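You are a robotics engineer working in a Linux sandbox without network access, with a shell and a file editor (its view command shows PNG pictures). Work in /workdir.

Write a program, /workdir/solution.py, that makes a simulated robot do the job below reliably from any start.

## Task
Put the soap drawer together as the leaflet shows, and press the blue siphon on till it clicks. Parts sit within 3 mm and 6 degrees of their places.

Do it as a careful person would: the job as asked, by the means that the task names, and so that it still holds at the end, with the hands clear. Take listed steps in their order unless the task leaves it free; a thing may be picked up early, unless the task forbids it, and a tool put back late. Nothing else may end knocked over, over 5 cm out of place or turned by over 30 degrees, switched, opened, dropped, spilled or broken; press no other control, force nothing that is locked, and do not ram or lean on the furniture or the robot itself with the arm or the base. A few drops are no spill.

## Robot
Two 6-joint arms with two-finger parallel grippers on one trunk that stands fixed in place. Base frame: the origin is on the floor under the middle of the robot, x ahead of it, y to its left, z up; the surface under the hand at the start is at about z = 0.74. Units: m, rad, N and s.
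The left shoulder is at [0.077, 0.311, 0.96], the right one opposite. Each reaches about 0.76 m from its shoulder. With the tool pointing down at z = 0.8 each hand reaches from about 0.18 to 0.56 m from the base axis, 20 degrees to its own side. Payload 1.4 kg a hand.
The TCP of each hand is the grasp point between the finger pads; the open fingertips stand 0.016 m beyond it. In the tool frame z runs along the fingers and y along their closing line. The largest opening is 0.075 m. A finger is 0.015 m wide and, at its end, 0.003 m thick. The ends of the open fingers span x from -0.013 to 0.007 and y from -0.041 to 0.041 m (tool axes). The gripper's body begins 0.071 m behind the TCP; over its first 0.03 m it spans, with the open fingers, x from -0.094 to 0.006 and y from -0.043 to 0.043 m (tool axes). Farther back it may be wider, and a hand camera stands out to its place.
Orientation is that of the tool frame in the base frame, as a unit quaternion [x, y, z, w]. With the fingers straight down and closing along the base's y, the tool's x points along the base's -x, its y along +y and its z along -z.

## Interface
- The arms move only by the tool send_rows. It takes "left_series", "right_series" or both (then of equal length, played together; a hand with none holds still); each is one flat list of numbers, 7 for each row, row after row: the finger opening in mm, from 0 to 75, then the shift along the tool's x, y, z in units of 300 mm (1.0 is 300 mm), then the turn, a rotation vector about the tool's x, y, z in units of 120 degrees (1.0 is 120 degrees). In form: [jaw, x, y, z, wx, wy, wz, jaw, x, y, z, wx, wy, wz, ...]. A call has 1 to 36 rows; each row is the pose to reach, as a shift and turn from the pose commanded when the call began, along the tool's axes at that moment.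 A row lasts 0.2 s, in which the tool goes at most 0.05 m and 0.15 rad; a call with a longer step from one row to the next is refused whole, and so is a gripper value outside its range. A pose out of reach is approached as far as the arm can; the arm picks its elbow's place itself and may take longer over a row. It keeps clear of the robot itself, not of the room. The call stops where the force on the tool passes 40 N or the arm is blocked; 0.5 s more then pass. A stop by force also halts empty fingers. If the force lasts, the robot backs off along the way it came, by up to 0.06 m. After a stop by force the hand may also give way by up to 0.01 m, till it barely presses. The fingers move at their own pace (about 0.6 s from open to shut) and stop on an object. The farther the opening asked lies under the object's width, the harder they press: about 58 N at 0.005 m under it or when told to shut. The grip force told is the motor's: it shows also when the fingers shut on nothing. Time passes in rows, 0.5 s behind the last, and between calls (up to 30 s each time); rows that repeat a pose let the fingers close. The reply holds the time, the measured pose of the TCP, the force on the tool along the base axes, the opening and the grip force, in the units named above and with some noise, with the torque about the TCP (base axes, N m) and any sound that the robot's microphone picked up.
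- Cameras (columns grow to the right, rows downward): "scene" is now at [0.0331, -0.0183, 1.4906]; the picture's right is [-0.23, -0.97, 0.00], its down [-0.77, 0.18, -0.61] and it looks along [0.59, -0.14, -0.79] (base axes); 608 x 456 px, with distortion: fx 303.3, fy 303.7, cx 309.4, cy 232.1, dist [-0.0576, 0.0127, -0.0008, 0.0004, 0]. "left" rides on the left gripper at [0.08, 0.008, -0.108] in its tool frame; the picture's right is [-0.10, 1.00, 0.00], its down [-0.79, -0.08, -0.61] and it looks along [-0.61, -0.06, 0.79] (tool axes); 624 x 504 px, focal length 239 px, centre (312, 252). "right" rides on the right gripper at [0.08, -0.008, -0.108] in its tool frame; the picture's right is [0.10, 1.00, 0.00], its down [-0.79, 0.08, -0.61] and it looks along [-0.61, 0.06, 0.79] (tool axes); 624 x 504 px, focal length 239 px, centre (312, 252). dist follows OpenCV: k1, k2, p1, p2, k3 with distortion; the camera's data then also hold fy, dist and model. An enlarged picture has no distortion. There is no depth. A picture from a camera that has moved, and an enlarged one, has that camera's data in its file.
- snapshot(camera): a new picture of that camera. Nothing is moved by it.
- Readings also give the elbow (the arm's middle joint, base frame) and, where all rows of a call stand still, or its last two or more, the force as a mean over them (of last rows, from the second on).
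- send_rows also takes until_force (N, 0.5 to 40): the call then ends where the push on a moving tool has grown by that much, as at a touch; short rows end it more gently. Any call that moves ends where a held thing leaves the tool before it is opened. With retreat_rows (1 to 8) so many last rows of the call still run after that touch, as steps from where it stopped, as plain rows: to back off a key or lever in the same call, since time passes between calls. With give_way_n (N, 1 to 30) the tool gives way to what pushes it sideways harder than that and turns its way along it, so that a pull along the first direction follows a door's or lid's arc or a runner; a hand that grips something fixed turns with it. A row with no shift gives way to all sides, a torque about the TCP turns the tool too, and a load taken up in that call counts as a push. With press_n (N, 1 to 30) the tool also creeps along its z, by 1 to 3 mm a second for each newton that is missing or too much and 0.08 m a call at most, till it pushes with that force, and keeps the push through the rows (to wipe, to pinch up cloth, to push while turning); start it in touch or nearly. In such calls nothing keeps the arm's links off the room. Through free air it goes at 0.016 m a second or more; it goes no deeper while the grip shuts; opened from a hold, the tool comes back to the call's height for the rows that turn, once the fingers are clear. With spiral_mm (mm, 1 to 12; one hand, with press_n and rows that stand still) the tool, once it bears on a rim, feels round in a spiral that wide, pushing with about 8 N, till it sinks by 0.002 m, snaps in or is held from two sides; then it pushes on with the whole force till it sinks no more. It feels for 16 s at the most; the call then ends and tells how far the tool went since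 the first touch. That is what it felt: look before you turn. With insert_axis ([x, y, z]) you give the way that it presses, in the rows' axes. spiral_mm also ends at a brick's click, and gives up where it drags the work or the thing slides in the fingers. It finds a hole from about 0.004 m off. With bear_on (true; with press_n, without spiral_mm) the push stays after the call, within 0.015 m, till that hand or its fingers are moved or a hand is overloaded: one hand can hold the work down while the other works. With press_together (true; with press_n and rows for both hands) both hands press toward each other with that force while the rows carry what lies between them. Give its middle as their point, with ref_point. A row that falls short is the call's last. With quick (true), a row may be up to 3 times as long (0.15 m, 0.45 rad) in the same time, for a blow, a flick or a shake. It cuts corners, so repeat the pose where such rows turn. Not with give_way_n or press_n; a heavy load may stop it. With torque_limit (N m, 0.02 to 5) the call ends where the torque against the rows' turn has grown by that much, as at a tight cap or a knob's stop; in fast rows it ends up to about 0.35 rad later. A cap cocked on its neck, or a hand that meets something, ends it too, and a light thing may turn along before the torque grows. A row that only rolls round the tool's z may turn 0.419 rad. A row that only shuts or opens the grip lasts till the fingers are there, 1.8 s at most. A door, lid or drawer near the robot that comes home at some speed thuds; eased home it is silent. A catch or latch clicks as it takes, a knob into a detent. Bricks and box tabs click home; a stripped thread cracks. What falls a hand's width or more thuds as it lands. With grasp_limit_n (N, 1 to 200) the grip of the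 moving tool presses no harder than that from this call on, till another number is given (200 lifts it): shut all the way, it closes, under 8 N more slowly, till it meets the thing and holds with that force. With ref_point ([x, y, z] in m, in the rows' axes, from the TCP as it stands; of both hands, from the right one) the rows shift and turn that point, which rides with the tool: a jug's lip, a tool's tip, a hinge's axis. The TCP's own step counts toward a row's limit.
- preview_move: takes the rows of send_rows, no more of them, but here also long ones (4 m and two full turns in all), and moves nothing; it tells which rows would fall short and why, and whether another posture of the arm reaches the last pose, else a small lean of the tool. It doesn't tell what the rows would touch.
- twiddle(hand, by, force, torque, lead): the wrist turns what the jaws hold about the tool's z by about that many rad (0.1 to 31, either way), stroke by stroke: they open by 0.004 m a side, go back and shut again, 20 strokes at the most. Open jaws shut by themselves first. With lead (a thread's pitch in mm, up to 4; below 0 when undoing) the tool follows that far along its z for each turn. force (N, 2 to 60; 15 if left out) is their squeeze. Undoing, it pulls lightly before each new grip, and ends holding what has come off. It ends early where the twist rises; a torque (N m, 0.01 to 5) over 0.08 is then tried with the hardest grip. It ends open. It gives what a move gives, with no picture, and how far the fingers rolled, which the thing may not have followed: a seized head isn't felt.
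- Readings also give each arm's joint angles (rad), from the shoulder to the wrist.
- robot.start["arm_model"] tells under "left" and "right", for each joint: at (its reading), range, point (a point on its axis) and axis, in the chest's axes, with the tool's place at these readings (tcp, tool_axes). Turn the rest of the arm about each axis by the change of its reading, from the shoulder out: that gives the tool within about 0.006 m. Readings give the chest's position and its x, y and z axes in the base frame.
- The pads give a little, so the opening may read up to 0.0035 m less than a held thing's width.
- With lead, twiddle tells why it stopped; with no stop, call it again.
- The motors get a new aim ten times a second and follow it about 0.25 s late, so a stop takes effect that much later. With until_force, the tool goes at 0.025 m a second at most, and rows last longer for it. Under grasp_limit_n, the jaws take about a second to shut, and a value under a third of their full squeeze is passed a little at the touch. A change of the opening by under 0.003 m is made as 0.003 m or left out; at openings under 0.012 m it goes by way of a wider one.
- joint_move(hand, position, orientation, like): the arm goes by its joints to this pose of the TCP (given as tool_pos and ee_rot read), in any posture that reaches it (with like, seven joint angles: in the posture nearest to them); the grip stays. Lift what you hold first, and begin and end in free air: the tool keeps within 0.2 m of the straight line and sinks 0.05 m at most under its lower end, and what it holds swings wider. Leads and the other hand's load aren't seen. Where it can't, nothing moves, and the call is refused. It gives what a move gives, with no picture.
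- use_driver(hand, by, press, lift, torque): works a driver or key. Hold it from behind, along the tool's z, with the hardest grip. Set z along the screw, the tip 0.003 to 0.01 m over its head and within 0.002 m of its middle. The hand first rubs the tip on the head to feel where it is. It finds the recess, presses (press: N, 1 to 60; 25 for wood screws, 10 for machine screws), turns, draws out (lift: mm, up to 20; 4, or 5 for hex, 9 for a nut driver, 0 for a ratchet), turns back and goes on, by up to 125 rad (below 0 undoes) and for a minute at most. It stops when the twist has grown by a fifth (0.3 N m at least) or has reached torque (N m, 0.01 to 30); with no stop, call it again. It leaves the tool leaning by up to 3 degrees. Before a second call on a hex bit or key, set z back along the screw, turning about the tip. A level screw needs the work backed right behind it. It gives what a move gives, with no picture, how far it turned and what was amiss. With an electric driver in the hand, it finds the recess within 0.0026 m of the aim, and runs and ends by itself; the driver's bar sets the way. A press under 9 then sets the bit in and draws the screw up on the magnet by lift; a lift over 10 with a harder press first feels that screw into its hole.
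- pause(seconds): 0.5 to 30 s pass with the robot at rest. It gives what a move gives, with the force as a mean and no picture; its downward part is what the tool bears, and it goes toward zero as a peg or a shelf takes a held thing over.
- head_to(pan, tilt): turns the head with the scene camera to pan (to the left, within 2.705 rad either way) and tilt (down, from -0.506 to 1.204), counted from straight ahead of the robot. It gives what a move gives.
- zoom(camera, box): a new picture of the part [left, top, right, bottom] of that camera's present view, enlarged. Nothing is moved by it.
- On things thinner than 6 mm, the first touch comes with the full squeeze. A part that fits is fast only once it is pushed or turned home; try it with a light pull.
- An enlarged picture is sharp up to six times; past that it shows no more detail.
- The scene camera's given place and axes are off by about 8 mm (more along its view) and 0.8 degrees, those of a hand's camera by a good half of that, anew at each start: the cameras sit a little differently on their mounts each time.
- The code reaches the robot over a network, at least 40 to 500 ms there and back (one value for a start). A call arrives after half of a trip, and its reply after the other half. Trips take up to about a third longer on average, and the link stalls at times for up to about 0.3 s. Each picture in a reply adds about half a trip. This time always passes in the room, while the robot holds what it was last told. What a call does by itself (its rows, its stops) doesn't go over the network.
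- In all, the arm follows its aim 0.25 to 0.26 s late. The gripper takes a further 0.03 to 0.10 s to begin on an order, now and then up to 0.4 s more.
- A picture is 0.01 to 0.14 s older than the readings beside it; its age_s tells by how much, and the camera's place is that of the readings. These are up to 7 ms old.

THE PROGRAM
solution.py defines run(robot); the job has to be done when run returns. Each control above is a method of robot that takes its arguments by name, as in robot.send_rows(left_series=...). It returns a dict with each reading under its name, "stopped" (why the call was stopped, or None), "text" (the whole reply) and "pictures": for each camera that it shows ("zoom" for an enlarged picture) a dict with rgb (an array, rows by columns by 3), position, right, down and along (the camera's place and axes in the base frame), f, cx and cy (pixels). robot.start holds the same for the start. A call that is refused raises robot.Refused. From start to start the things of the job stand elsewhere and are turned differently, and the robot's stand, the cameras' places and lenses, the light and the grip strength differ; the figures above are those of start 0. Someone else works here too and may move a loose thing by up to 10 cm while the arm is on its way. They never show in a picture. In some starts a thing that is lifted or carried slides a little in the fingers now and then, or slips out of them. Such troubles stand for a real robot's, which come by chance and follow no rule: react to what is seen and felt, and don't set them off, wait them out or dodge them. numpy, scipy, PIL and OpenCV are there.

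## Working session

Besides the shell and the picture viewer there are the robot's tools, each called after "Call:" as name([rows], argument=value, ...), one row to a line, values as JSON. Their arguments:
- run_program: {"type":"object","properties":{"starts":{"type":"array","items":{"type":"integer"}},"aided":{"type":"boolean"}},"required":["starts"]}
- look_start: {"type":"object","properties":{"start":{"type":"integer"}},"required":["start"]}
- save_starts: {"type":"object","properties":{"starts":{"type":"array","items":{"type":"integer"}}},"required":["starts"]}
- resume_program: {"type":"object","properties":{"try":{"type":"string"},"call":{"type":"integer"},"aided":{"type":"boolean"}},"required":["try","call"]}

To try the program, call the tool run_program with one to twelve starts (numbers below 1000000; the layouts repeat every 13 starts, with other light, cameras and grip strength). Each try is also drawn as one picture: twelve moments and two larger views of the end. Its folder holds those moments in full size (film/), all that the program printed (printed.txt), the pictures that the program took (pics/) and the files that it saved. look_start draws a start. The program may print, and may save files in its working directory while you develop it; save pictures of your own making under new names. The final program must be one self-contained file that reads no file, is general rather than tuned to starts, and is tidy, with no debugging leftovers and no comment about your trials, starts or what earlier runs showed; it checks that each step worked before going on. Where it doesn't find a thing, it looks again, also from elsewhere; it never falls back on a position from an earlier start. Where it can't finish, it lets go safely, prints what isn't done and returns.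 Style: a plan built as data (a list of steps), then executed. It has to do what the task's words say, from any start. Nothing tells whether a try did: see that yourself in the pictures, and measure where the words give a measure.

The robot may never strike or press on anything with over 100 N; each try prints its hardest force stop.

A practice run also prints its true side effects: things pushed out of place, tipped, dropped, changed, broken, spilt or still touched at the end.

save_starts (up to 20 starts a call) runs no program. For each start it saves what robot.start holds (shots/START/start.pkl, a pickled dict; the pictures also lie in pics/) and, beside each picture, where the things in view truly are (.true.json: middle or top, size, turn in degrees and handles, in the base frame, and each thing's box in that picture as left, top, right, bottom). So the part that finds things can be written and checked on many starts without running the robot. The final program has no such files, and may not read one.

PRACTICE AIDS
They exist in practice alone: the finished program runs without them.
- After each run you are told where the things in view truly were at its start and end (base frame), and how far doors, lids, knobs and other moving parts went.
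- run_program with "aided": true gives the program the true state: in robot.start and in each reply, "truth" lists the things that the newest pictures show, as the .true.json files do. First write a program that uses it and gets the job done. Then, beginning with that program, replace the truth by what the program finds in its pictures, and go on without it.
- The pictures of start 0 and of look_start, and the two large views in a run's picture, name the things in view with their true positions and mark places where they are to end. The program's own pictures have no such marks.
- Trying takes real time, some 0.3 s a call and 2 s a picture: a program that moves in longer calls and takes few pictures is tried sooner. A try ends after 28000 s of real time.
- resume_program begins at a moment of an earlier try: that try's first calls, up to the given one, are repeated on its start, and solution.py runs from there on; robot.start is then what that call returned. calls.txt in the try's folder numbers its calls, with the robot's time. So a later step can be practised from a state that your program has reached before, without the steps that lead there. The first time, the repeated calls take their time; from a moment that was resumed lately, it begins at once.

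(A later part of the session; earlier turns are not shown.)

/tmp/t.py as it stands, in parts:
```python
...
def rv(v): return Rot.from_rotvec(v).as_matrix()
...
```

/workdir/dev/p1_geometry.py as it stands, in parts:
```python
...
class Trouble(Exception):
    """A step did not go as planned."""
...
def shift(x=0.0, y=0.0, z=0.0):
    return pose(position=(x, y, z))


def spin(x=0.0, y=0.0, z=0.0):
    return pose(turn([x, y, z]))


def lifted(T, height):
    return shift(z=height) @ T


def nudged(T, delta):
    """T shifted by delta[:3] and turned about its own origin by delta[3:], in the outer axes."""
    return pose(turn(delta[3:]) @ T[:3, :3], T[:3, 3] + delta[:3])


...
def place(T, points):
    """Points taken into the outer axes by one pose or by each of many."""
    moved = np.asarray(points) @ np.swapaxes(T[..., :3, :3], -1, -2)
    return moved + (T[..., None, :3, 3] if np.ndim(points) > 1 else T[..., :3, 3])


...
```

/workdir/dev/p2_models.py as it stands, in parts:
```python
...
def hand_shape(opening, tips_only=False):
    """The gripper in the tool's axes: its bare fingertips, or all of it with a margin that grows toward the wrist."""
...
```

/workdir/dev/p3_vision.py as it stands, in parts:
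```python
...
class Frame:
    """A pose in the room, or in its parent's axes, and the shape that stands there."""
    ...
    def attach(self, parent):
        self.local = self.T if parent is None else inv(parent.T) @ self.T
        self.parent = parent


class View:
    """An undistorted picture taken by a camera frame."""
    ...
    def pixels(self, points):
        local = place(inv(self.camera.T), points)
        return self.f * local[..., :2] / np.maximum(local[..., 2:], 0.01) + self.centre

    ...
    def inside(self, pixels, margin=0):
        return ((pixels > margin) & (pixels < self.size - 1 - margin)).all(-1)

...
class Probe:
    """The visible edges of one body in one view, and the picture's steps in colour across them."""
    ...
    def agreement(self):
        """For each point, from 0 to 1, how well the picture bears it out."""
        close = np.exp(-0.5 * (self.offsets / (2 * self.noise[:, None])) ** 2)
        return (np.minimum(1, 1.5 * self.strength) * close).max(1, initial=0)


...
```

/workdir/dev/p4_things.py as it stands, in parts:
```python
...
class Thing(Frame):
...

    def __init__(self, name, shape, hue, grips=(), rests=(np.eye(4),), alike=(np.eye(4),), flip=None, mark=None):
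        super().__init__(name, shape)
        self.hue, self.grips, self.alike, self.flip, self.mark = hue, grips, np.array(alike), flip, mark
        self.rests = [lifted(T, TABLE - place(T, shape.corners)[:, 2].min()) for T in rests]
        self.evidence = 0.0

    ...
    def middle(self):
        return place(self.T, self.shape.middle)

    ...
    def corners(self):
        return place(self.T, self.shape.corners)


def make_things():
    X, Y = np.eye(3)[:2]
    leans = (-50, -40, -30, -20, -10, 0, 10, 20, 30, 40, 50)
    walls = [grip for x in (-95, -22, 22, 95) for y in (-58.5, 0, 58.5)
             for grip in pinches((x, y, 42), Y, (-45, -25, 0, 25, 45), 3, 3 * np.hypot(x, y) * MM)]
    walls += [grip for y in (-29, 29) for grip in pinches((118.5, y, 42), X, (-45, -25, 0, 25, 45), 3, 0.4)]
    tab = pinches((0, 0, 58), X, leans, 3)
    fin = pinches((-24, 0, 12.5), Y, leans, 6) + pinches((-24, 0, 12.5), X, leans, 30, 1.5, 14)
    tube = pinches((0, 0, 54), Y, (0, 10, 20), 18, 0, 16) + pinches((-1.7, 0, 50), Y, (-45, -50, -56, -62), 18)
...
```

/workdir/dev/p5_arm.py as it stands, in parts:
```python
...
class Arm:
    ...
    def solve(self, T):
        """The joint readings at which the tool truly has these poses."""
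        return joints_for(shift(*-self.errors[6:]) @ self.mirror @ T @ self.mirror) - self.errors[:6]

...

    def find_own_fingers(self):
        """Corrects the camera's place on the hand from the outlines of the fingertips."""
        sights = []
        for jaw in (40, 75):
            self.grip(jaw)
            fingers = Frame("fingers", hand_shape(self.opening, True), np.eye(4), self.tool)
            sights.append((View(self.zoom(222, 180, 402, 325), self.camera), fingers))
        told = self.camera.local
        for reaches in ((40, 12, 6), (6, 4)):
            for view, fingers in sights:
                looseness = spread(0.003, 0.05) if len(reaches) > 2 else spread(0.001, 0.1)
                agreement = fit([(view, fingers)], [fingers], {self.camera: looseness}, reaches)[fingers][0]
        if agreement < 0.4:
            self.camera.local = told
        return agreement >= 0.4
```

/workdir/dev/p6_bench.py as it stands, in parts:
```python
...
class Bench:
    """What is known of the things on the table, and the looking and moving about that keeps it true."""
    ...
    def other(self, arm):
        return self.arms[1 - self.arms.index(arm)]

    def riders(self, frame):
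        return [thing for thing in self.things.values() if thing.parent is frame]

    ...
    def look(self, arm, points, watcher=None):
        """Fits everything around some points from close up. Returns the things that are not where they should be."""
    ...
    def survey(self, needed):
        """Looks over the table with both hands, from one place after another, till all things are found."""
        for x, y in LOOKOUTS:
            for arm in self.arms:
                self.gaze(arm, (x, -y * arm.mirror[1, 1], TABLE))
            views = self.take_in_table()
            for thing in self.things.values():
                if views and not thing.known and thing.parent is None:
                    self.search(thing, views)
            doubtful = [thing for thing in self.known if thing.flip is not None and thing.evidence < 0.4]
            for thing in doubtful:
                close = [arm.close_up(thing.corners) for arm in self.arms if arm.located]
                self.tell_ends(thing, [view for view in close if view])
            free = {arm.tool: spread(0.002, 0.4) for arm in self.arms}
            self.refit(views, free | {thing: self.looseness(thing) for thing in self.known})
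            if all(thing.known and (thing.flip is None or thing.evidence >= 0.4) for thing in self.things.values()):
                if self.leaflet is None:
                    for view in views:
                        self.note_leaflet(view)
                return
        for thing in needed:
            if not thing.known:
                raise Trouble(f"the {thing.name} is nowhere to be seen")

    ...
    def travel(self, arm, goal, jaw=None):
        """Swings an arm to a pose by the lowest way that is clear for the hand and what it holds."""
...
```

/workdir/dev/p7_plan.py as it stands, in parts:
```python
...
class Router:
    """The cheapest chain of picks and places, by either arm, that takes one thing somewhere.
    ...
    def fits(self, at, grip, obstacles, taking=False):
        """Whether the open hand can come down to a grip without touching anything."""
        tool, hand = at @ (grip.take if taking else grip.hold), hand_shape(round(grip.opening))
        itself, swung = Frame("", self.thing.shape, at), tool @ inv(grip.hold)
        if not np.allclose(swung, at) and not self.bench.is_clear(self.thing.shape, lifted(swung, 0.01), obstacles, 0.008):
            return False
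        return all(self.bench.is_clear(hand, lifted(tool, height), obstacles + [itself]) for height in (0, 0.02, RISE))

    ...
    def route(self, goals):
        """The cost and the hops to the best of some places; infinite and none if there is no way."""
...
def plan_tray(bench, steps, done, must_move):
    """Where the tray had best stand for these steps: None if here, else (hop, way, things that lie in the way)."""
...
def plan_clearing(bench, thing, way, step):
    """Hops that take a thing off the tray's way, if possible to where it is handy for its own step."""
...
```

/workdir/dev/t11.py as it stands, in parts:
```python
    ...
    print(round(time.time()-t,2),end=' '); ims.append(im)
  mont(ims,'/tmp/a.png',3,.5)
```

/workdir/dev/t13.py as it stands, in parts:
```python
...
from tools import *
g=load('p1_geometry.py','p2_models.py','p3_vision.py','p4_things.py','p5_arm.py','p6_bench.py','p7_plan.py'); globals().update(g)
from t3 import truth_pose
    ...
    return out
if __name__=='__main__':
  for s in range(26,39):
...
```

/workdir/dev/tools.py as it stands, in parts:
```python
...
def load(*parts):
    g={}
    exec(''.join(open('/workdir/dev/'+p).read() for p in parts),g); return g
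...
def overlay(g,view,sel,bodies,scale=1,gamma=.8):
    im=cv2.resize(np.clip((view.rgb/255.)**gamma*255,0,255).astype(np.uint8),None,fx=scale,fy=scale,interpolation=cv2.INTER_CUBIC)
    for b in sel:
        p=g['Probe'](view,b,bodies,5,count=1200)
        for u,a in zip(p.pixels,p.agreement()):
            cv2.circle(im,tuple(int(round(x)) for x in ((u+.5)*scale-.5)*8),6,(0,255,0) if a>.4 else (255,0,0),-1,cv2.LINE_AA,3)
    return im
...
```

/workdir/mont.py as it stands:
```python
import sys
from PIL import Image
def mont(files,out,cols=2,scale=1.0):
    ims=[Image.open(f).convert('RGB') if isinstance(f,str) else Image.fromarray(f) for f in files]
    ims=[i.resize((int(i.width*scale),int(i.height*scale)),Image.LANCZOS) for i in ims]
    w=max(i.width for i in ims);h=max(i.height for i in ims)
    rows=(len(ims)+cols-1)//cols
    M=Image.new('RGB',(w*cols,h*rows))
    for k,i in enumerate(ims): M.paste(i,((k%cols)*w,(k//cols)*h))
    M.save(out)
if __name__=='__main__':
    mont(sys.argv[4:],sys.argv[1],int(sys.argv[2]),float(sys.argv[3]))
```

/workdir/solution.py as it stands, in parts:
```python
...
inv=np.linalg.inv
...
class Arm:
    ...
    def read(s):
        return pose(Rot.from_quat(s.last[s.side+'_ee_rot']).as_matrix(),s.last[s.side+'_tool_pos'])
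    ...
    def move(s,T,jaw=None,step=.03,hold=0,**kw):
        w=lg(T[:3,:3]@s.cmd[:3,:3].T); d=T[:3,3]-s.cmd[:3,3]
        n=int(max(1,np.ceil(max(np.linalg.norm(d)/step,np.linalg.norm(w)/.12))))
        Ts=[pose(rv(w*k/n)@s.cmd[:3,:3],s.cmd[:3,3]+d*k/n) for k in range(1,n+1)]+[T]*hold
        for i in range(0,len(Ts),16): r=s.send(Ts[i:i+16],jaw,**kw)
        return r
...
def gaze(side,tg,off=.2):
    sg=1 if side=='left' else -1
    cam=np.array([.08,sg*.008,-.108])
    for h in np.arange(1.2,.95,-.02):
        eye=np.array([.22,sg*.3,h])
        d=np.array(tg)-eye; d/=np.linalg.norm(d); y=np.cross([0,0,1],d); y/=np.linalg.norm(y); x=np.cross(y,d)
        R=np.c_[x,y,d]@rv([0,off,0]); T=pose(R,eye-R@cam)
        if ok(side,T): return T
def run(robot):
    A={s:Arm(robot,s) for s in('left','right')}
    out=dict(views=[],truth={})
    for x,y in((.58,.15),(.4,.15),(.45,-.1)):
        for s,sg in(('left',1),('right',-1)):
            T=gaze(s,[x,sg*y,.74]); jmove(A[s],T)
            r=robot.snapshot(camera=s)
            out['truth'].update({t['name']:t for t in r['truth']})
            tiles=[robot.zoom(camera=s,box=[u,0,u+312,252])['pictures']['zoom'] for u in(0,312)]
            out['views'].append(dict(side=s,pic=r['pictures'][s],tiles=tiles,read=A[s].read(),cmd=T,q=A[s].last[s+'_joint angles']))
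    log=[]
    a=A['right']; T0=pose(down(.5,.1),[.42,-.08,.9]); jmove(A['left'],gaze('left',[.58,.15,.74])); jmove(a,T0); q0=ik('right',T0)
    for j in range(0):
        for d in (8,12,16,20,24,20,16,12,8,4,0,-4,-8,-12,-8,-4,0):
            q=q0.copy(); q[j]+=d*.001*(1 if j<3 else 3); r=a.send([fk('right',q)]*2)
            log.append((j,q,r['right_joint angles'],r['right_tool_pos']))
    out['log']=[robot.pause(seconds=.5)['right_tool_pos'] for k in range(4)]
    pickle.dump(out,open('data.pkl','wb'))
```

View /workdir/start0/pics/000_scene.png

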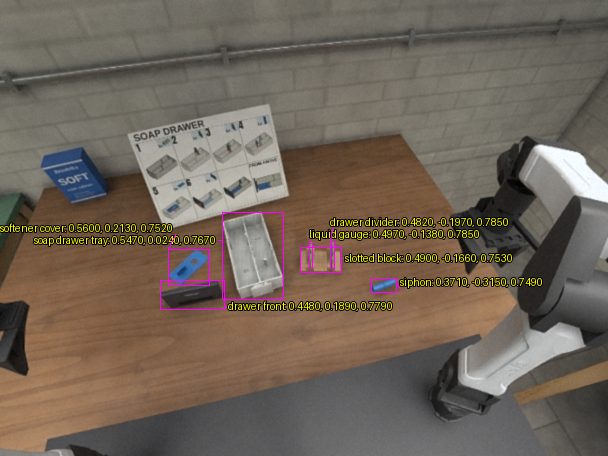

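```bash
cd /workdir/dev; cat > p8_job.py <<'EOF'


# ---------------------------------------------------------------- doing the job

PLAN = [Step("gauge", shift(0.05, 0.02925, 0.003), gates=(0.052,), most_lean=50, click=False),
        Step("divider", shift(0, -0.02925, 0.003), gates=(0.052,), most_lean=50, click=False),
        Step("siphon", shift(-0.04, -0.02925, 0.004), gates=(0.032,), most_lean=22, click=True),
        Step("cover", shift(-0.061, -0.02925, 0.0455), gates=(0.027, 0.0095), most_lean=45, click=False),
        Step("front", shift(-0.1354, 0, 0), gates=(0.05,), most_lean=45, click=False)]
MOST_HOPS = 12


class Job:
    """Carries out the steps, one pick and place at a time, each planned from what the cameras have just shown."""

    def __init__(self, robot):
        self.bench = Bench(robot)
        self.tray, self.clicked, self.tray_planned = self.bench.tray, False, False

    def get_ready(self):
        for arm in self.bench.arms:
            arm.find_own_fingers()

    def misfit(self, step):
        """How far a part is from its seat, as a distance and an angle."""
        thing = self.bench.things[step.part]
        seats = self.tray.T @ step.seat @ thing.alike
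        angle = min(norm(gap(thing.T, seat)[3:]) for seat in seats) if len(seats) < 3 else np.arccos(min(1, thing.T[2, 2]))
        return norm(thing.middle - place(seats[0], thing.shape.middle)), angle

    def is_done(self, step):
        thing = self.bench.things[step.part]
        if not thing.known or thing.parent is not self.tray or (step.click and not self.clicked):
            return False
        distance, angle = self.misfit(step)
        return distance < 0.003 and angle < 6 * DEG

    def carry_out(self, step):
        thing = self.bench.things[step.part]
        for _ in range(MOST_HOPS):
            self.bench.survey([self.tray, thing])
            if self.is_done(step):
                return
            self.advance(step)
        raise Trouble(f"the {step.part} would not go in")

    def advance(self, step):
        """Does the next pick and place toward a step's end."""
        bench, thing, index = self.bench, self.bench.things[step.part], [s.part for s in PLAN].index(step.part)
        cost, hops = Router(bench, thing, step).route([-1])
        if cost > 12 or not self.tray_planned:
            drag = plan_tray(bench, PLAN[index:], PLAN[:index], not hops)
            self.tray_planned = drag is None or not drag[2]
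            if drag and not drag[2]:
                return self.drag(*drag[:2])
            if drag:
                blocker = drag[2][0]
                hops = plan_clearing(bench, blocker, drag[1], next(s for s in PLAN if s.part == blocker.name))
                step = None
        if not hops:
            raise Trouble(f"no way to bring the {thing.name} to its seat")
        hop = hops[0]
        watcher = self.post_watcher(hop)
        self.take(hop)
        if step and len(hops) == 1:
            self.seat(hop, step, watcher)
        else:
            self.set_down(hop, watcher)

    # ------------------------------------------------------------ the hands' work

    def post_watcher(self, hop):
        """Aims the idle hand's camera at the place where a hop ends."""
        watcher = self.bench.other(hop.arm)
        tools = np.array([hop.thing.T @ hop.grip.take, hop.goal @ hop.grip.hold])
        postures = hop.arm.solve(np.vstack([tools, lifted(tools, 2 * RISE)]))
        self.bench.gaze(watcher, place(hop.goal, hop.thing.shape.middle), postures)
        self.bench.look(watcher, self.tray.corners)
        return watcher

    def steer(self, arm, aim, needed, watcher=None, tolerance=0.001, tries=4):
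        """Moves a hand till the pictures show it at the pose that aim() gives."""
        for _ in range(tries):
            if arm.move(aim()):
                raise Trouble(f"the {arm.side} hand met something")
            self.check(arm, needed, watcher)
            miss = gap(arm.tool.T, aim())
            if norm(miss[:3] * [1, 1, 0.5]) + 0.025 * norm(miss[3:]) < tolerance:
                return

    def check(self, arm, needed, watcher=None):
        """Looks at what is near the hand, and makes sure that the needed things are there."""
        near = np.vstack([place(thing.T, thing.shape.dots) for thing in needed])
        near = near[norm(near - arm.tool.T[:3, 3], axis=1) < np.sort(norm(near - arm.tool.T[:3, 3], axis=1))[0] + 0.09]
        for thing in self.bench.look(arm, near, watcher):
            if thing in needed:
                raise Trouble(f"the {thing.name} is not where it was")

    def close_on(self, hop):
        """Comes down on a thing and shuts the fingers on it."""
        arm, thing, grip = hop[:3]
        self.bench.travel(arm, lifted(thing.T @ grip.take, RISE), grip.opening)
        self.check(arm, [thing])
        self.steer(arm, lambda: lifted(thing.T @ grip.take, 0.03), [thing], tolerance=0.003)
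        self.steer(arm, lambda: thing.T @ grip.take, [thing], tolerance=0.002, tries=3)
        arm.grip(0)
        if abs(arm.opening - grip.width + 1) > 2.7:
            raise Trouble(f"the fingers shut to {arm.opening:.1f} mm on the {thing.name}")

    def take(self, hop):
        arm, thing, grip = hop[:3]
        self.close_on(hop)
        off = gap(grip.hold, inv(thing.T) @ arm.tool.T) * np.allclose(grip.take, grip.hold)
        across = grip.hold[:3, 1]
        hold = nudged(grip.hold, np.r_[off[:3] - across * (off[:3] @ across), across * (off[3:] @ across)])
        thing.parent, thing.local = arm.tool, inv(hold)
        arm.move(lifted(arm.tool.T, RISE))
        self.check(arm, [thing])

    def let_go(self, hop, parent):
        """Opens the fingers and lifts the hand off."""
        arm, thing, grip = hop[:3]
        arm.grip(min(grip.opening, grip.width + 14))
        thing.attach(parent)
        if parent is None:
            thing.local = thing.settled()
        arm.move(lifted(arm.tool.T, RISE))
        self.check(arm, [thing])

    def set_down(self, hop, watcher):
        arm, thing = hop[:2]
        self.bench.travel(arm, lifted(hop.goal, 0.03) @ inv(thing.local))
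        self.check(arm, [thing], watcher)
        self.steer(arm, lambda: lifted(hop.goal, 0.006) @ inv(thing.local), [thing], watcher, 0.003)
        arm.move(lifted(hop.goal, -0.002) @ inv(thing.local), touching=True)
        self.let_go(hop, None)

    def drag(self, hop, way):
        arm = hop.arm
        self.post_watcher(hop)
        self.close_on(hop)
        hold = inv(self.tray.T) @ arm.tool.T
        arm.move(*(lifted(way, 0.002) @ hold), hop.goal @ hold, touching=True)
        self.tray.local = hop.goal
        self.let_go(hop, None)

    def seat(self, hop, step, watcher):
        arm, thing = hop[:2]
        seat = inv(self.tray.T) @ hop.goal
        needed = [thing, self.tray]

        def aim(height):
            return lifted(self.tray.T @ seat, height) @ inv(thing.local)

        def height():
            return thing.middle[2] - place(self.tray.T @ seat, thing.shape.middle)[2]

        self.bench.travel(arm, aim(step.gates[0] + 0.025))
        self.check(arm, needed, watcher)
        for gate in step.gates:
            for _ in range(5):
                self.steer(arm, lambda: aim(gate + 0.004), needed, watcher, 0.0008, 5)
                arm.move(aim(gate - 0.008), touching=True, pace=0.004)
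                self.check(arm, needed, watcher)
                if height() < gate - 0.005:
                    break
            else:
                raise Trouble(f"the {thing.name} does not thread in")
        arm.move(aim(0.004), touching=True, pace=0.008)
        self.check(arm, needed, watcher)
        arm.move(aim(-0.002), touching=True, pace=0.004)
        if step.click:
            for depth in (0.006, 0.01, 0.015, 0.02, 0.025, 0.03):
                self.clicked = "click" in arm.reply["text"]
                if self.clicked or arm.move(aim(-depth), touching=True, pace=0.002):
                    break
            self.clicked = "click" in arm.reply["text"]
            arm.move(aim(0), touching=True)
        self.check(arm, needed, watcher)
        self.let_go(hop, self.tray)


def run(robot):
    job = Job(robot)
    job.get_ready()
    for step in PLAN:
        job.carry_out(step)
EOF
python - <<'EOF'
import re
p='p4_things.py'; s=open(p).read()
s=s.replace('''        return place(self.T, self.shape.corners)

''','''        return place(self.T, self.shape.corners)

    def settled(self):
        """The pose at rest on the table that is nearest to the present one."""
        turned = self.T @ self.alike
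        rest, k = max(itertools.product(self.rests, range(len(turned))), key=lambda r: r[0][2, :3] @ turned[r[1], 2, :3])
        R = turned[k, :3, :3] @ rest[:3, :3].T
        T = spin(z=np.arctan2(R[1, 0] - R[0, 1], R[0, 0] + R[1, 1])) @ rest
        return shift(*(self.middle - place(T, self.shape.middle))[:2]) @ T @ inv(self.alike[k])

''',1)
open(p,'w').write(s)
EOF
cat > hook.py <<'EOF'


# ======== dev logging (not part of the final program)
import time as _time, pickle as _pickle, traceback as _tb, sys as _sys
np.set_printoptions(precision=1, suppress=True, linewidth=220)
_LOG = open("log.txt", "w")
_S = dict(n=0, calls=0, t0=_time.time(), job=None, rec=[], truth={})
def _log(*a):
    print(*a, file=_LOG, flush=True)
def _g(v):
    return "[" + " ".join(f"{x:.1f}" for x in np.r_[v[:3] / MM, v[3:] / DEG]) + "]"
def _overlay(view, sel, bodies):
    im = np.clip((view.rgb / 255.) ** .8 * 255, 0, 255).astype(np.uint8).copy()
    for b in sel:
        if not view.inside(view.pixels(place(b.T, b.shape.dots))).any(): continue
        p = Probe(view, b, bodies, 5, count=500)
        for u, a in zip(p.pixels, p.agreement()):
            cv2.circle(im, tuple(int(round(x)) for x in u * 8), 6, (0, 255, 0) if a > .4 else (255, 0, 0), -1, cv2.LINE_AA, 3)
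    return im
def _save(bench, views, tag):
    _S["n"] += 1
    st = {f.name: (f.parent.name if f.parent else None, f.local) for f in list(bench.things.values()) + [a.tool for a in bench.arms] + [a.camera for a in bench.arms]}
    _S["rec"].append(dict(n=_S["n"], tag=tag, state=st, opening=[a.opening for a in bench.arms], read=[a.reading for a in bench.arms], truth=dict(_S["truth"]),
                          views=[dict(cam=v.camera.name, f=v.f, centre=v.centre, jpg=cv2.imencode(".jpg", v.rgb[..., ::-1], [1, 95])[1]) for v in views]))
    return _S["n"]
class _Robot:
    def __init__(s, r): s.r = r; s.start = r.start; s.Refused = r.Refused
    def __getattr__(s, k):
        def call(**kw):
            rep = getattr(s.r, k)(**kw); _S["calls"] += 1
            if rep.get("truth"): _S["truth"].update(rep["truth"] if isinstance(rep["truth"], dict) else {})
            if k not in ("zoom", "snapshot"):
                txt = [l for l in rep["text"].splitlines() if not l.startswith(("left_", "right_", "chest", "head", "time_s"))]
                if rep["stopped"] or any(w in rep["text"].lower() for w in ("click", "sound", "thud", "heard")): _log("   !!", _S["calls"], rep["stopped"], " | ".join(txt)[:400])
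            return rep
        return call
def _wrap(cls, name, before=None, after=None):
    f = getattr(cls, name)
    def w(self, *a, **k):
        b = before(self, *a, **k) if before else None
        r = f(self, *a, **k)
        if after: after(self, r, b, *a, **k)
        return r
    setattr(cls, name, w)
def _hopdesc(h):
    l = lambda T: int(np.arccos(min(1, -T[2, 2])) / DEG)
    return f"{h.thing.name}/{h.arm.side} lean {l(h.thing.T @ h.grip.take)}>{l(h.goal @ h.grip.hold)} w{h.grip.width}{' SWIVEL' if h.grip.cost > 2.4 else ''} from {(h.thing.T[:3, 3] / MM).round()} to {(h.goal[:3, 3] / MM).round()}"
def _after_look(self, r, b, arm, points, watcher=None):
    n = _save(self, self.views, "look")
    s = f"  look#{n} c{_S['calls']} {arm.side[0]} tool{_g(gap(b[0], arm.tool.T))} " + " ".join(f"{t.name[:2]}{a:.2f}/{c}" for t, (a, c) in self.marks.items() if c > 10)
    for t in self.riders(arm.tool):
        s += f" slid{_g(gap(b[1][t], t.local))}"
        for st in PLAN:
            if st.part == t.name and norm(t.middle - place(self.tray.T, st.seat[:3, 3])) < .15:
                seat = min(st.seat @ t.alike, key=lambda T: norm(gap(T, inv(self.tray.T) @ t.T)[3:]))
                s += f" seat{_g(gap(seat, inv(self.tray.T) @ t.T))}"
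    _log(s + (" LOST " + ",".join(t.name for t in r) if r else ""))
_wrap(Bench, "look", lambda self, arm, *a, **k: (arm.tool.T.copy(), {t: t.local for t in self.things.values()}), _after_look)
_wrap(Bench, "take_in_table", None, lambda self, r, b: _log(f"  table#{_save(self, r, 'table')} c{_S['calls']} known", [t.name[:2] for t in self.known]))
_wrap(Bench, "search", None, lambda self, r, b, t, *a, **k: _log("  search", t.name, r and (t.T[:3, 3] / MM).round()))
_wrap(Arm, "send", None, lambda self, r, b, cmds, jaws, *a, **k: _log(f"   send c{_S['calls']} {self.side[0]} n{len(cmds)} jaw{self.opening:.1f} read-cmd{_g(gap(cmds[-1], self.reading))} F{np.array(self.reply[self.side + '_contact_force'])}") if (k.get("touching") or r) else None)
_wrap(Arm, "find_own_fingers", lambda self: self.camera.local, lambda self, r, b: _log("fingers", self.side, r, _g(gap(b, self.camera.local))))
for _n in ("close_on", "set_down", "drag", "seat", "let_go"):
    _wrap(Job, _n, (lambda n: lambda self, h, *a, **k: _log(f"{n} c{_S['calls']} t{h.arm.reply['time_s']:.0f}", _hopdesc(h) if n in ("close_on", "drag") else ""))(_n))
_wrap(Job, "__init__", None, lambda self, r, b, *a: _S.update(job=self))
_wrap(Job, "carry_out", lambda self, st: _log("STEP", st.part), lambda self, r, b, st: _log("DONE", st.part, np.array(self.misfit(st)) / [MM, DEG]))
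_run = run
def run(robot):
    try:
        _run(_Robot(robot))
    except Exception as e:
        _log(_tb.format_exc()); print("EXC", repr(e)[:150])
    _log("calls", _S["calls"], "real", round(_time.time() - _S["t0"]), "cpu", round(_time.process_time()))
    _pickle.dump(_S["rec"], open("rec.pkl", "wb"))
EOF
cat > build.sh <<'EOF'
#!/bin/bash
cd /workdir/dev; cat p1_*.py p2_*.py p3_*.py p4_*.py p5_*.py p6_*.py p7_*.py p8_*.py > ../solution.py
[ "$1" = final ] || cat hook.py >> ../solution.py
python -m py_compile ../solution.py && wc -l ../solution.py
EOF
chmod +x build.sh; ./build.sh; cat ../runs/013_start26/calls.txt | head -5; python - <<'EOF'
import pickle
D=pickle.load(open('/workdir/runs/013_start26/data.pkl','rb')); print(D['truth'])
EOF
```

```text
1565 ../solution.py
1 3.5 s send_rows
2 5.6 s send_rows
3 5.8 s snapshot
4 6.1 s zoom
5 6.5 s zoom
{'soap drawer tray': {'name': 'soap drawer tray', 'centre': [0.547, 0.024, 0.767], 'size': [0.248, 0.12, 0.055], 'yaw': 6.0, 'tilt': 0, 'foot_top_z': [0.74, 0.795]}, 'liquid gauge': {'name': 'liquid gauge', 'centre': [0.497, -0.138, 0.785], 'size': [0.003, 0.054, 0.074], 'yaw': -105.0, 'tilt': 2, 'foot_top_z': [0.748, 0.822]}, 'drawer divider': {'name': 'drawer divider', 'centre': [0.482, -0.197, 0.785], 'size': [0.003, 0.054, 0.074], 'yaw': -105.0, 'tilt': 2, 'foot_top_z': [0.748, 0.822]}, 'softener cover': {'name': 'softener cover', 'centre': [0.56, 0.213, 0.752], 'size': [0.11, 0.054, 0.024], 'yaw': -48.0, 'tilt': 0, 'foot_top_z': [0.74, 0.764]}, 'drawer front': {'name': 'drawer front', 'centre': [0.448, 0.189, 0.779], 'size': [0.022, 0.144, 0.078], 'yaw': 1.0, 'tilt': 0, 'foot_top_z': [0.74, 0.818]}, 'siphon': {'name': 'siphon', 'centre': [0.371, -0.315, 0.749], 'size': [0.018, 0.018, 0.068], 'yaw': 98.0, 'tilt': 90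, 'foot_top_z': [0.74, 0.758]}, 'slotted block': {'name': 'slotted block', 'centre': [0.49, -0.166, 0.753], 'size': [0.116, 0.068, 0.026], 'yaw': -105.0, 'tilt': 0, 'foot_top_z': [0.74, 0.766]}}
```

Call:
run_program(starts=[0], aided=true)

```text
start 0: the program ran to its end; ended at 165 s after 172 calls; force stops 0; side effects: none; picture: runs/014_start0/film.png
truly, at the start (base frame, m): soap drawer tray middle [0.547, 0.024, 0.767], turned 6.0 degrees; liquid gauge middle [0.497, -0.138, 0.785], turned -105.0 degrees; drawer divider middle [0.482, -0.197, 0.785], turned -105.0 degrees; softener cover middle [0.56, 0.213, 0.752], turned -48.0 degrees; drawer front middle [0.448, 0.189, 0.779], turned 1.0 degrees; siphon middle [0.371, -0.315, 0.749], turned 98.0 degrees; slotted block middle [0.49, -0.166, 0.753], turned -105.0 degrees
truly, at the end (base frame, m): soap drawer tray middle [0.4, 0.004, 0.767], turned 1.0 degrees; liquid gauge middle [0.454, 0.033, 0.781], turned 1.0 degrees; drawer divider middle [0.405, -0.025, 0.781], turned 1.0 degrees; softener cover middle [0.56, 0.213, 0.752], turned -48.0 degrees; drawer front middle [0.448, 0.189, 0.779], turned 1.0 degrees; siphon middle [0.353, -0.322, 0.749], turned -174.0 degrees; slotted block middle [0.49, -0.167, 0.753], turned -105.0 degrees
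EXC Trouble('the siphon is not where it was')
```

```bash
cd /workdir; cat runs/014_start0/log.txt | cut -c1-230
```

```text
   send c1 l n2 jaw40.0 read-cmd[0.0 0.1 0.0 0.0 0.0 0.0] F[ 0.5 -0.3 -1.1]
   send c3 l n2 jaw75.0 read-cmd[0.0 0.1 0.0 0.0 0.0 0.0] F[ 0.  -0.2 -1.2]
fingers left True [4.6 -0.3 4.0 -0.0 0.0 0.0]
   send c5 r n2 jaw40.0 read-cmd[-0.1 -0.2 -0.1 -0.1 0.0 0.0] F[ 0.1  0.7 -0.1]
   send c7 r n2 jaw75.0 read-cmd[-0.1 -0.2 -0.1 -0.1 0.0 0.0] F[-0.3  0.2  0.9]
fingers right True [-1.0 2.8 -6.7 -0.2 -0.1 0.1]
STEP gauge
  search tray [550.  15. 740.]
  search tray [541.  25. 740.]
  table#1 c14 known ['tr']
  search block [ 492. -167.  740.]
  search cover [562. 212. 740.]
  search front [445. 188. 740.]
  search siphon False
  table#2 c28 known ['tr', 'bl', 'ga', 'di', 'co', 'fr']
  search siphon [ 378. -350.  749.]
drag c30 t19 tray/left lean 0>0 w3 from [551.  24. 740.] to [405.   0. 740.]
  look#3 c33 r tool[-0.6 -0.7 -0.9 -0.3 0.3 0.0] tr0.77/579 bl0.66/152 ga0.91/146 di0.57/35 co0.93/262 fr0.90/53
close_on c33 t19 tray/left lean 0>0 w3 from [552.  23. 740.] to [405.   0. 740.]
  look#4 c36 l tool[1.0 -1.5 1.1 0.3 0.0 -0.0] tr0.83/640 bl0.62/329 ga0.83/68 di0.76/12 co0.86/108 fr0.92/123
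  look#5 c38 l tool[-0.1 -0.1 -0.9 0.1 -0.0 -0.0] tr0.82/320 bl0.59/75
  look#6 c40 l tool[-0.1 -0.1 0.6 -0.0 -0.0 -0.0] tr0.77/301
   send c41 l n2 jaw2.7 read-cmd[0.1 0.6 0.2 0.0 0.1 0.1] F[-2.1 -0.6  0.4]
   send c42 l n14 jaw2.7 read-cmd[-0.5 -0.8 -0.2 0.0 0.2 0.1] F[ 2.6 -0.8  2.1]
let_go c42 t42 
   send c43 l n2 jaw16.6 read-cmd[-0.9 0.2 -1.2 -0.1 0.2 0.2] F[ 0.7 -0.9  0.2]
  look#7 c45 l tool[0.2 -0.3 -0.3 0.0 -0.2 -0.0] tr0.90/320 bl0.68/221 ga0.29/13
  table#8 c53 known ['tr', 'bl', 'ga', 'di', 'co', 'fr', 'si']
  look#9 c56 l tool[0.4 0.6 0.4 0.1 -0.1 0.0] tr0.74/640 bl0.66/227 ga0.67/25 di0.54/17 co0.87/102 fr0.87/150
close_on c56 t51 gauge/right lean 20>19 w3 from [ 499. -137.  748.] to [455.  32. 743.]
  look#10 c59 r tool[-1.7 -2.1 -0.8 -0.4 -0.4 -0.2] tr0.90/85 bl0.72/563 ga0.77/237 di0.72/96 co0.75/13
  look#11 c61 r tool[-0.1 0.0 0.1 0.0 -0.0 -0.0] bl0.77/320 ga0.72/186 di0.92/39
  look#12 c63 r tool[0.0 0.0 0.0 0.0 0.1 0.0] bl0.76/320 ga0.71/187 di0.93/42
   send c64 r n2 jaw1.9 read-cmd[0.1 0.4 -0.2 -0.1 -0.1 -0.1] F[ 0.2 -0.3  3.2]
  look#13 c66 r tool[-0.1 0.1 -1.4 -0.1 -0.0 0.0] bl0.77/237 ga0.80/141 di0.64/104 slid[-0.2 -0.1 0.1 0.1 -0.1 -0.0]
seat c66 t65 
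  look#14 c70 r tool[2.1 -2.6 -2.5 -1.1 0.2 0.2] tr0.91/688 ga0.77/307 co0.92/322 fr0.81/53 bl0.78/320 di0.76/46 slid[0.2 -0.4 -1.1 0.4 -0.2 0.1] seat[1.4 -6.4 73.2 -1.5 0.1 -0.5]
  look#15 c73 r tool[0.1 -0.3 0.1 -0.1 0.0 0.0] tr0.92/351 ga0.72/270 co0.93/210 fr0.79/73 bl0.77/320 slid[0.2 -0.1 -0.1 0.1 0.1 0.0] seat[0.6 -1.2 55.7 -0.4 0.1 -0.3]
  look#16 c76 r tool[-0.1 0.1 -0.4 -0.1 0.0 0.0] tr0.92/348 ga0.72/267 co0.93/210 fr0.79/74 bl0.77/320 slid[0.1 -0.0 -0.0 -0.0 0.2 0.0] seat[-0.9 -0.8 55.2 -0.2 0.3 -0.2]
  look#17 c79 r tool[-0.1 0.2 0.1 0.1 0.0 -0.1] tr0.92/352 ga0.73/266 co0.93/203 fr0.80/78 bl0.77/320 slid[0.1 -0.0 0.1 0.1 0.0 -0.0] seat[0.1 -0.2 56.0 0.1 -0.2 0.0]
   send c80 r n5 jaw1.9 read-cmd[-0.2 -0.0 0.4 0.1 -0.4 -0.1] F[1.7 2.1 0.2]
  look#18 c82 r tool[-0.1 -0.2 0.3 0.1 0.0 0.1] tr0.93/373 ga0.70/216 co0.92/227 fr0.81/77 bl0.77/287 slid[-0.1 -0.1 -0.0 0.1 -0.1 -0.0] seat[0.3 -0.5 44.8 0.2 -0.4 -0.0]
   send c83 r n7 jaw1.9 read-cmd[0.8 0.1 3.9 0.1 -0.0 0.1] F[-0.1  0.   1.3]
  look#19 c85 r tool[-0.1 0.1 0.6 0.0 -0.1 0.0] tr0.92/503 ga0.66/102 co0.90/141 fr0.86/99 bl0.68/123 slid[-0.2 -0.2 0.4 0.2 0.1 -0.0] seat[0.9 -0.1 8.2 0.1 -0.3 -0.0]
   send c86 r n3 jaw1.9 read-cmd[0.2 0.2 3.2 0.1 -0.3 -0.1] F[1.3 0.3 2.4]
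  look#20 c88 r tool[-0.0 -0.2 -0.1 -0.1 0.1 0.0] tr0.92/513 ga0.73/86 co0.89/142 fr0.86/103 bl0.65/102 slid[0.3 -0.1 0.1 0.1 -0.2 -0.0] seat[0.7 -0.6 1.0 0.2 -0.4 -0.1]
let_go c88 t83 
   send c89 r n2 jaw16.9 read-cmd[0.3 0.7 3.2 0.2 -0.4 -0.1] F[ 0.4 -0.1  0.2]
  look#21 c91 r tool[0.1 0.0 -0.5 -0.1 -0.0 -0.0] tr0.91/86 ga0.87/150 fr0.63/14
  table#22 c99 known ['tr', 'bl', 'ga', 'di', 'co', 'fr', 'si']
DONE gauge [1.  1.2]
STEP divider
  table#23 c103 known ['tr', 'bl', 'ga', 'di', 'co', 'fr', 'si']
  look#24 c106 l tool[0.5 0.6 -0.4 0.3 -0.2 0.1] tr0.75/640 bl0.69/238 ga0.79/106 di0.53/17 co0.85/100 fr0.87/139
close_on c106 t93 divider/right lean 10>9 w3 from [ 483. -195.  748.] to [406. -26. 743.]
  look#25 c109 r tool[1.2 0.8 2.2 0.2 -0.6 0.0] tr0.90/90 bl0.81/564 di0.56/273 si0.87/43
  look#26 c111 r tool[0.0 0.1 0.3 0.0 -0.1 -0.0] bl0.88/320 di0.49/175
  look#27 c113 r tool[0.0 0.1 -0.2 -0.0 0.0 0.0] bl0.88/320 di0.59/202
  look#28 c115 r tool[-0.1 0.0 -0.6 -0.0 0.1 0.0] bl0.86/320 di0.56/212
   send c116 r n2 jaw2.2 read-cmd[-0.1 0.2 -0.8 -0.1 0.1 0.2] F[0.8 0.9 0. ]
  look#29 c118 r tool[-0.0 0.0 -1.0 -0.1 -0.1 0.0] bl0.88/320 di0.61/152 slid[0.0 0.0 -0.1 0.1 -0.2 -0.4]
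seat c118 t112 
  look#30 c123 r tool[2.7 -3.2 0.0 -0.5 -0.0 -0.1] tr0.91/820 bl0.77/327 ga0.76/249 di0.68/300 co0.90/99 si0.80/26 slid[0.0 -0.3 -0.7 0.3 -0.2 0.2] seat[3.2 -2.8 79.0 -0.3 -0.4 -1.1]
  look#31 c126 r tool[-0.0 0.1 -0.4 -0.1 -0.0 -0.0] tr0.92/489 ga0.77/246 di0.59/263 bl0.78/269 si0.81/16 slid[0.2 -0.1 0.1 0.1 0.3 0.1] seat[0.3 -0.6 57.8 -0.7 -0.2 -0.5]
  look#32 c129 r tool[-0.5 0.4 -0.4 -0.1 0.1 0.1] tr0.90/500 ga0.79/235 di0.59/252 bl0.76/251 si0.79/16 slid[-0.5 0.1 1.1 -0.1 -0.2 0.0] seat[-2.2 0.6 52.7 -0.3 0.3 -0.1]
  look#33 c132 r tool[-0.3 0.5 -0.0 0.0 -0.0 0.1] tr0.92/476 ga0.76/249 di0.58/261 bl0.78/252 si0.81/16 slid[0.3 -0.1 -0.7 0.2 0.1 0.0] seat[-0.3 1.4 55.5 -0.2 -0.1 0.1]
  look#34 c135 r tool[-0.1 0.0 0.2 -0.0 0.0 0.1] tr0.90/497 ga0.78/232 di0.59/252 bl0.77/256 si0.80/16 slid[0.1 -0.1 -0.1 0.0 0.1 0.1] seat[-0.2 1.0 55.7 0.1 0.0 -0.1]
   send c136 r n4 jaw2.2 read-cmd[-0.1 -0.8 2.0 0.1 0.1 -0.1] F[-0.7 -0.1  0.2]
  look#35 c138 r tool[0.1 -0.1 0.5 -0.1 0.0 0.0] tr0.90/554 ga0.78/224 di0.54/215 co0.89/41 bl0.75/207 si0.80/16 slid[0.1 0.0 0.3 -0.1 0.2 0.0] seat[-0.3 -0.6 46.2 -0.2 0.2 -0.2]
   send c139 r n7 jaw2.2 read-cmd[-0.0 0.1 2.2 0.0 -0.0 0.2] F[-0.5 -0.8  1.5]
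  look#36 c141 r tool[0.3 -0.2 0.4 0.0 0.0 -0.1] tr0.90/615 ga0.82/144 di0.41/93 co0.88/126 slid[-0.0 -0.0 0.4 -0.0 0.1 0.1] seat[0.6 -0.2 6.2 -0.1 0.0 -0.1]
   send c142 r n3 jaw2.2 read-cmd[0.0 -0.4 2.9 0.0 -0.0 -0.0] F[0.2 0.5 5.6]
  look#37 c144 r tool[0.1 -0.2 0.2 -0.1 -0.0 0.0] tr0.90/616 ga0.81/142 di0.40/81 co0.90/108 slid[0.2 -0.0 -0.3 0.1 -0.1 -0.1] seat[0.3 -0.6 1.4 0.1 -0.1 0.0]
let_go c144 t134 
   send c145 r n2 jaw17.3 read-cmd[-0.1 -0.4 3.2 -0.1 -0.0 0.0] F[-0.1  0.3  0.7]
  look#38 c147 r tool[-0.1 0.1 -1.3 -0.1 -0.0 -0.0] tr0.87/162 ga0.49/39 di0.52/155
  table#39 c155 known ['tr', 'bl', 'ga', 'di', 'co', 'fr', 'si']
DONE divider [2.2 1.1]
STEP siphon
  table#40 c159 known ['tr', 'bl', 'ga', 'di', 'co', 'fr', 'si']
  look#41 c162 l tool[0.1 -1.9 -1.1 0.1 -0.5 0.1] tr0.77/640 bl0.77/362 ga0.78/127 di0.46/92 si0.71/18
close_on c162 t145 siphon/right lean 33>55 w18 from [ 381. -351.  749.] to [ 370. -315.  740.]
  look#42 c165 r tool[4.2 1.4 0.5 -0.4 -0.8 0.0] bl0.76/53 si0.93/111
  look#43 c167 r tool[0.1 -0.0 0.4 -0.0 -0.0 0.0] si0.94/109
  look#44 c169 r tool[0.0 -0.1 0.0 0.1 0.0 0.0] si0.87/119
   send c170 r n2 jaw16.3 read-cmd[0.2 -0.3 -0.2 0.0 0.0 -0.2] F[-1.4  0.2  0.9]
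   !! 171 stopped in row 4 (right hand): the held thing left the tool; the commanded pose is now the measured one right joints allow a turn about the tool's z of: [0.349, -3.84] | stopped in row 4 (right hand): the held thing left
   send c171 r n4 jaw0.0 read-cmd[0.2 -0.1 -2.2 0.0 -0.0 -0.0] F[-0.9  0.7 -1.6]
  look#45 c172 r tool[0.0 0.0 0.0 0.0 0.0 0.0] si0.00/80 slid[0.0 0.0 0.0 0.0 0.0 0.0] LOST siphon
Traceback (most recent call last):
  File "solution.py", line 1561, in run
    _run(_Robot(robot))
    ~~~~^^^^^^^^^^^^^^^
  File "solution.py", line 1491, in run
    job.carry_out(step)
    ~~~~~~~~~~~~~^^^^^^
  File "solution.py", line 1532, in w
    r = f(self, *a, **k)
  File "solution.py", line 1348, in carry_out
    self.advance(step)
    ~~~~~~~~~~~~^^^^^^
  File "solution.py", line 1368, in advance
    self.take(hop)
    ~~~~~~~~~^^^^^
  File "solution.py", line 1422, in take
    self.check(arm, [thing])
    ~~~~~~~~~~^^^^^^^^^^^^^^
  File "solution.py", line 1401, in check
    raise Trouble(f"the {thing.name} is not where it was")
<run_path>.Trouble: the siphon is not where it was

calls 172 real 186 cpu 38
```

View /workdir/runs/014_start0/film.png

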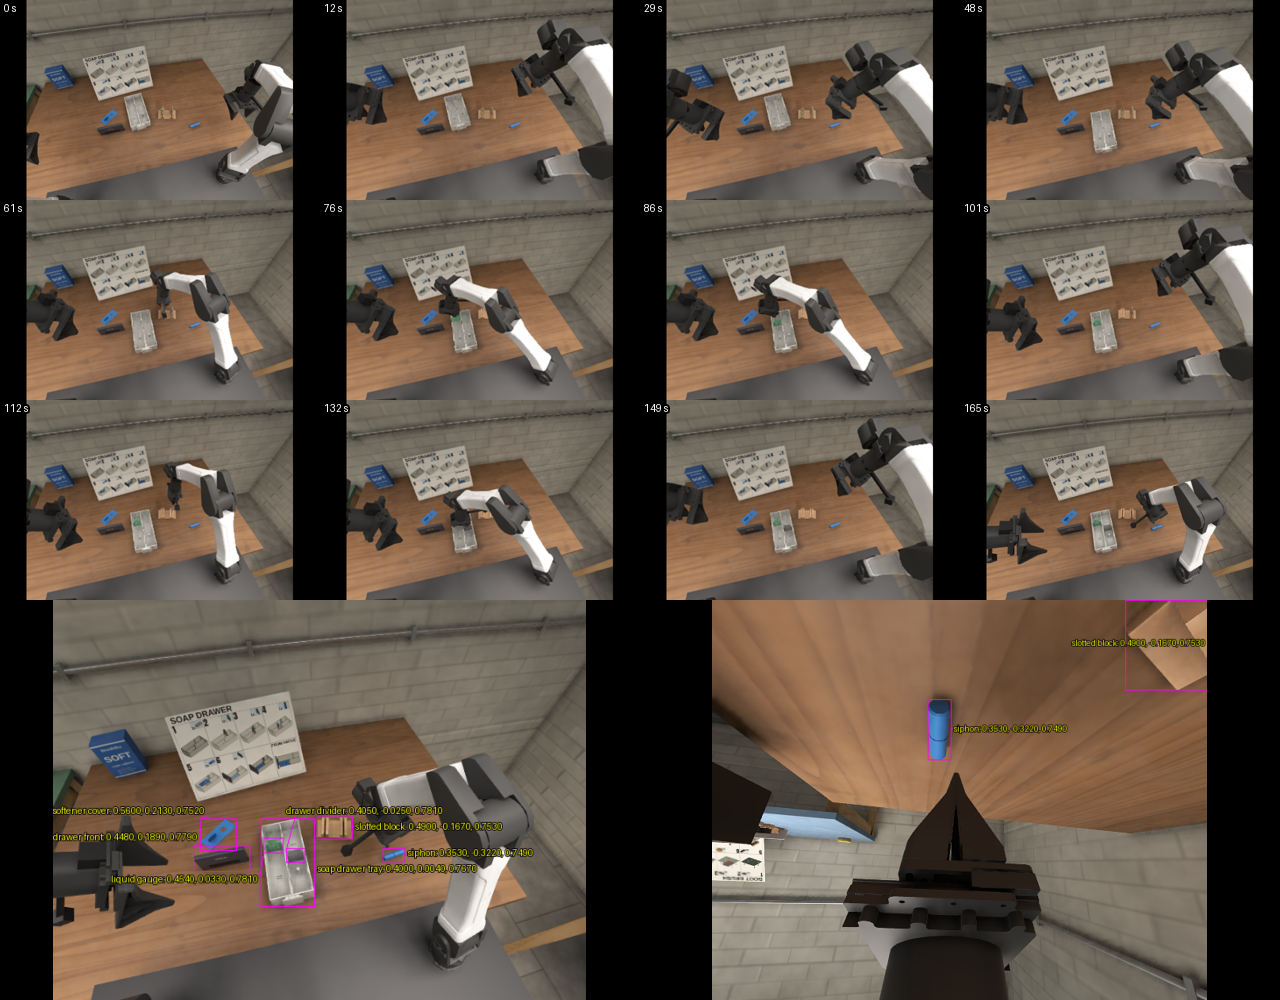

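```bash
cd /workdir/dev; cat > rv.py <<'EOF'
# viewer for rec.pkl:  rv.py RUN n[:k] n ... [-s scale] [-c cols] [-raw]
from tools import *
g=load(*sorted(p.split('/')[-1] for p in glob.glob('/workdir/dev/p[1-8]_*.py'))); globals().update(g)
class R0: start=pickle.load(open('/workdir/shots/0/start.pkl','rb'))
def records(run):
    d=sorted(glob.glob(f'/workdir/runs/{run}*'))[0] if not run.startswith('/') else run
    return {r['n']:r for r in pickle.load(open(d+'/rec.pkl','rb'))}
def restore(r):
    B=Bench(R0); F={f.name:f for f in list(B.things.values())+[a.tool for a in B.arms]+[a.camera for a in B.arms]}
    for n,(p,l) in r['state'].items(): F[n].parent=F.get(p); F[n].local=l
    for a,o in zip(B.arms,r['opening']): a.tool.shape=hand_shape(round(o))
    V=[View(dict(rgb=cv2.imdecode(v['jpg'],1)[...,::-1].copy(),f=v['f'],cx=v['centre'][0]+.5,cy=v['centre'][1]+.5),F[v['cam']]) for v in r['views']]
    return B,V
if __name__=='__main__':
    a=sys.argv[1:]; opt={'-s':.8,'-c':3,'-g':.8}
    for k in list(opt):
        if k in a: i=a.index(k); opt[k]=float(a[i+1]); del a[i:i+2]
    raw='-raw' in a; a=[x for x in a if x!='-raw']; ims=[]
    for x in a:
        if '_' in x: R=records(x); continue
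        n,_,k=x.partition(':'); B,V=restore(R[int(n)])
        for v in (V if not k else [V[int(k)]]):
            tips=[Frame('t',hand_shape(o,True),np.eye(4),arm.tool) for arm,o in zip(B.arms,R[int(n)]['opening'])]
            sel=[b for b in B.known if v.inside(v.pixels(place(b.T,b.shape.dots))).any()]
            im=overlay(g,v,[] if raw else sel,B.bodies,gamma=opt['-g'])
            if not raw:
              for t in tips:
                for u in v.pixels(place(t.T,t.shape.dots)): cv2.circle(im,tuple(int(c) for c in np.clip(u,-9e3,9e3)),1,(255,255,0),-1)
            cv2.putText(im,x,(5,20),0,.7,(255,255,0),2); ims.append(im)
    mont(ims,'/tmp/a.png',int(opt['-c']),opt['-s'])
EOF
python rv.py 014_start0 43 44 45 17 34:0; sed -n 165,175p ../runs/014_start0/calls.txt; ls ../runs/014_start0/pics | tail -8
```

```text
165 159.7 s zoom
166 161.3 s send_rows
167 161.3 s zoom
168 162.7 s send_rows
169 162.7 s zoom
170 164.0 s send_rows
171 165.2 s send_rows
172 165.2 s zoom
188_zoom.json
188_zoom.png
190_zoom.json
190_zoom.png
192_zoom.json
192_zoom.png
195_zoom.json
195_zoom.png
```

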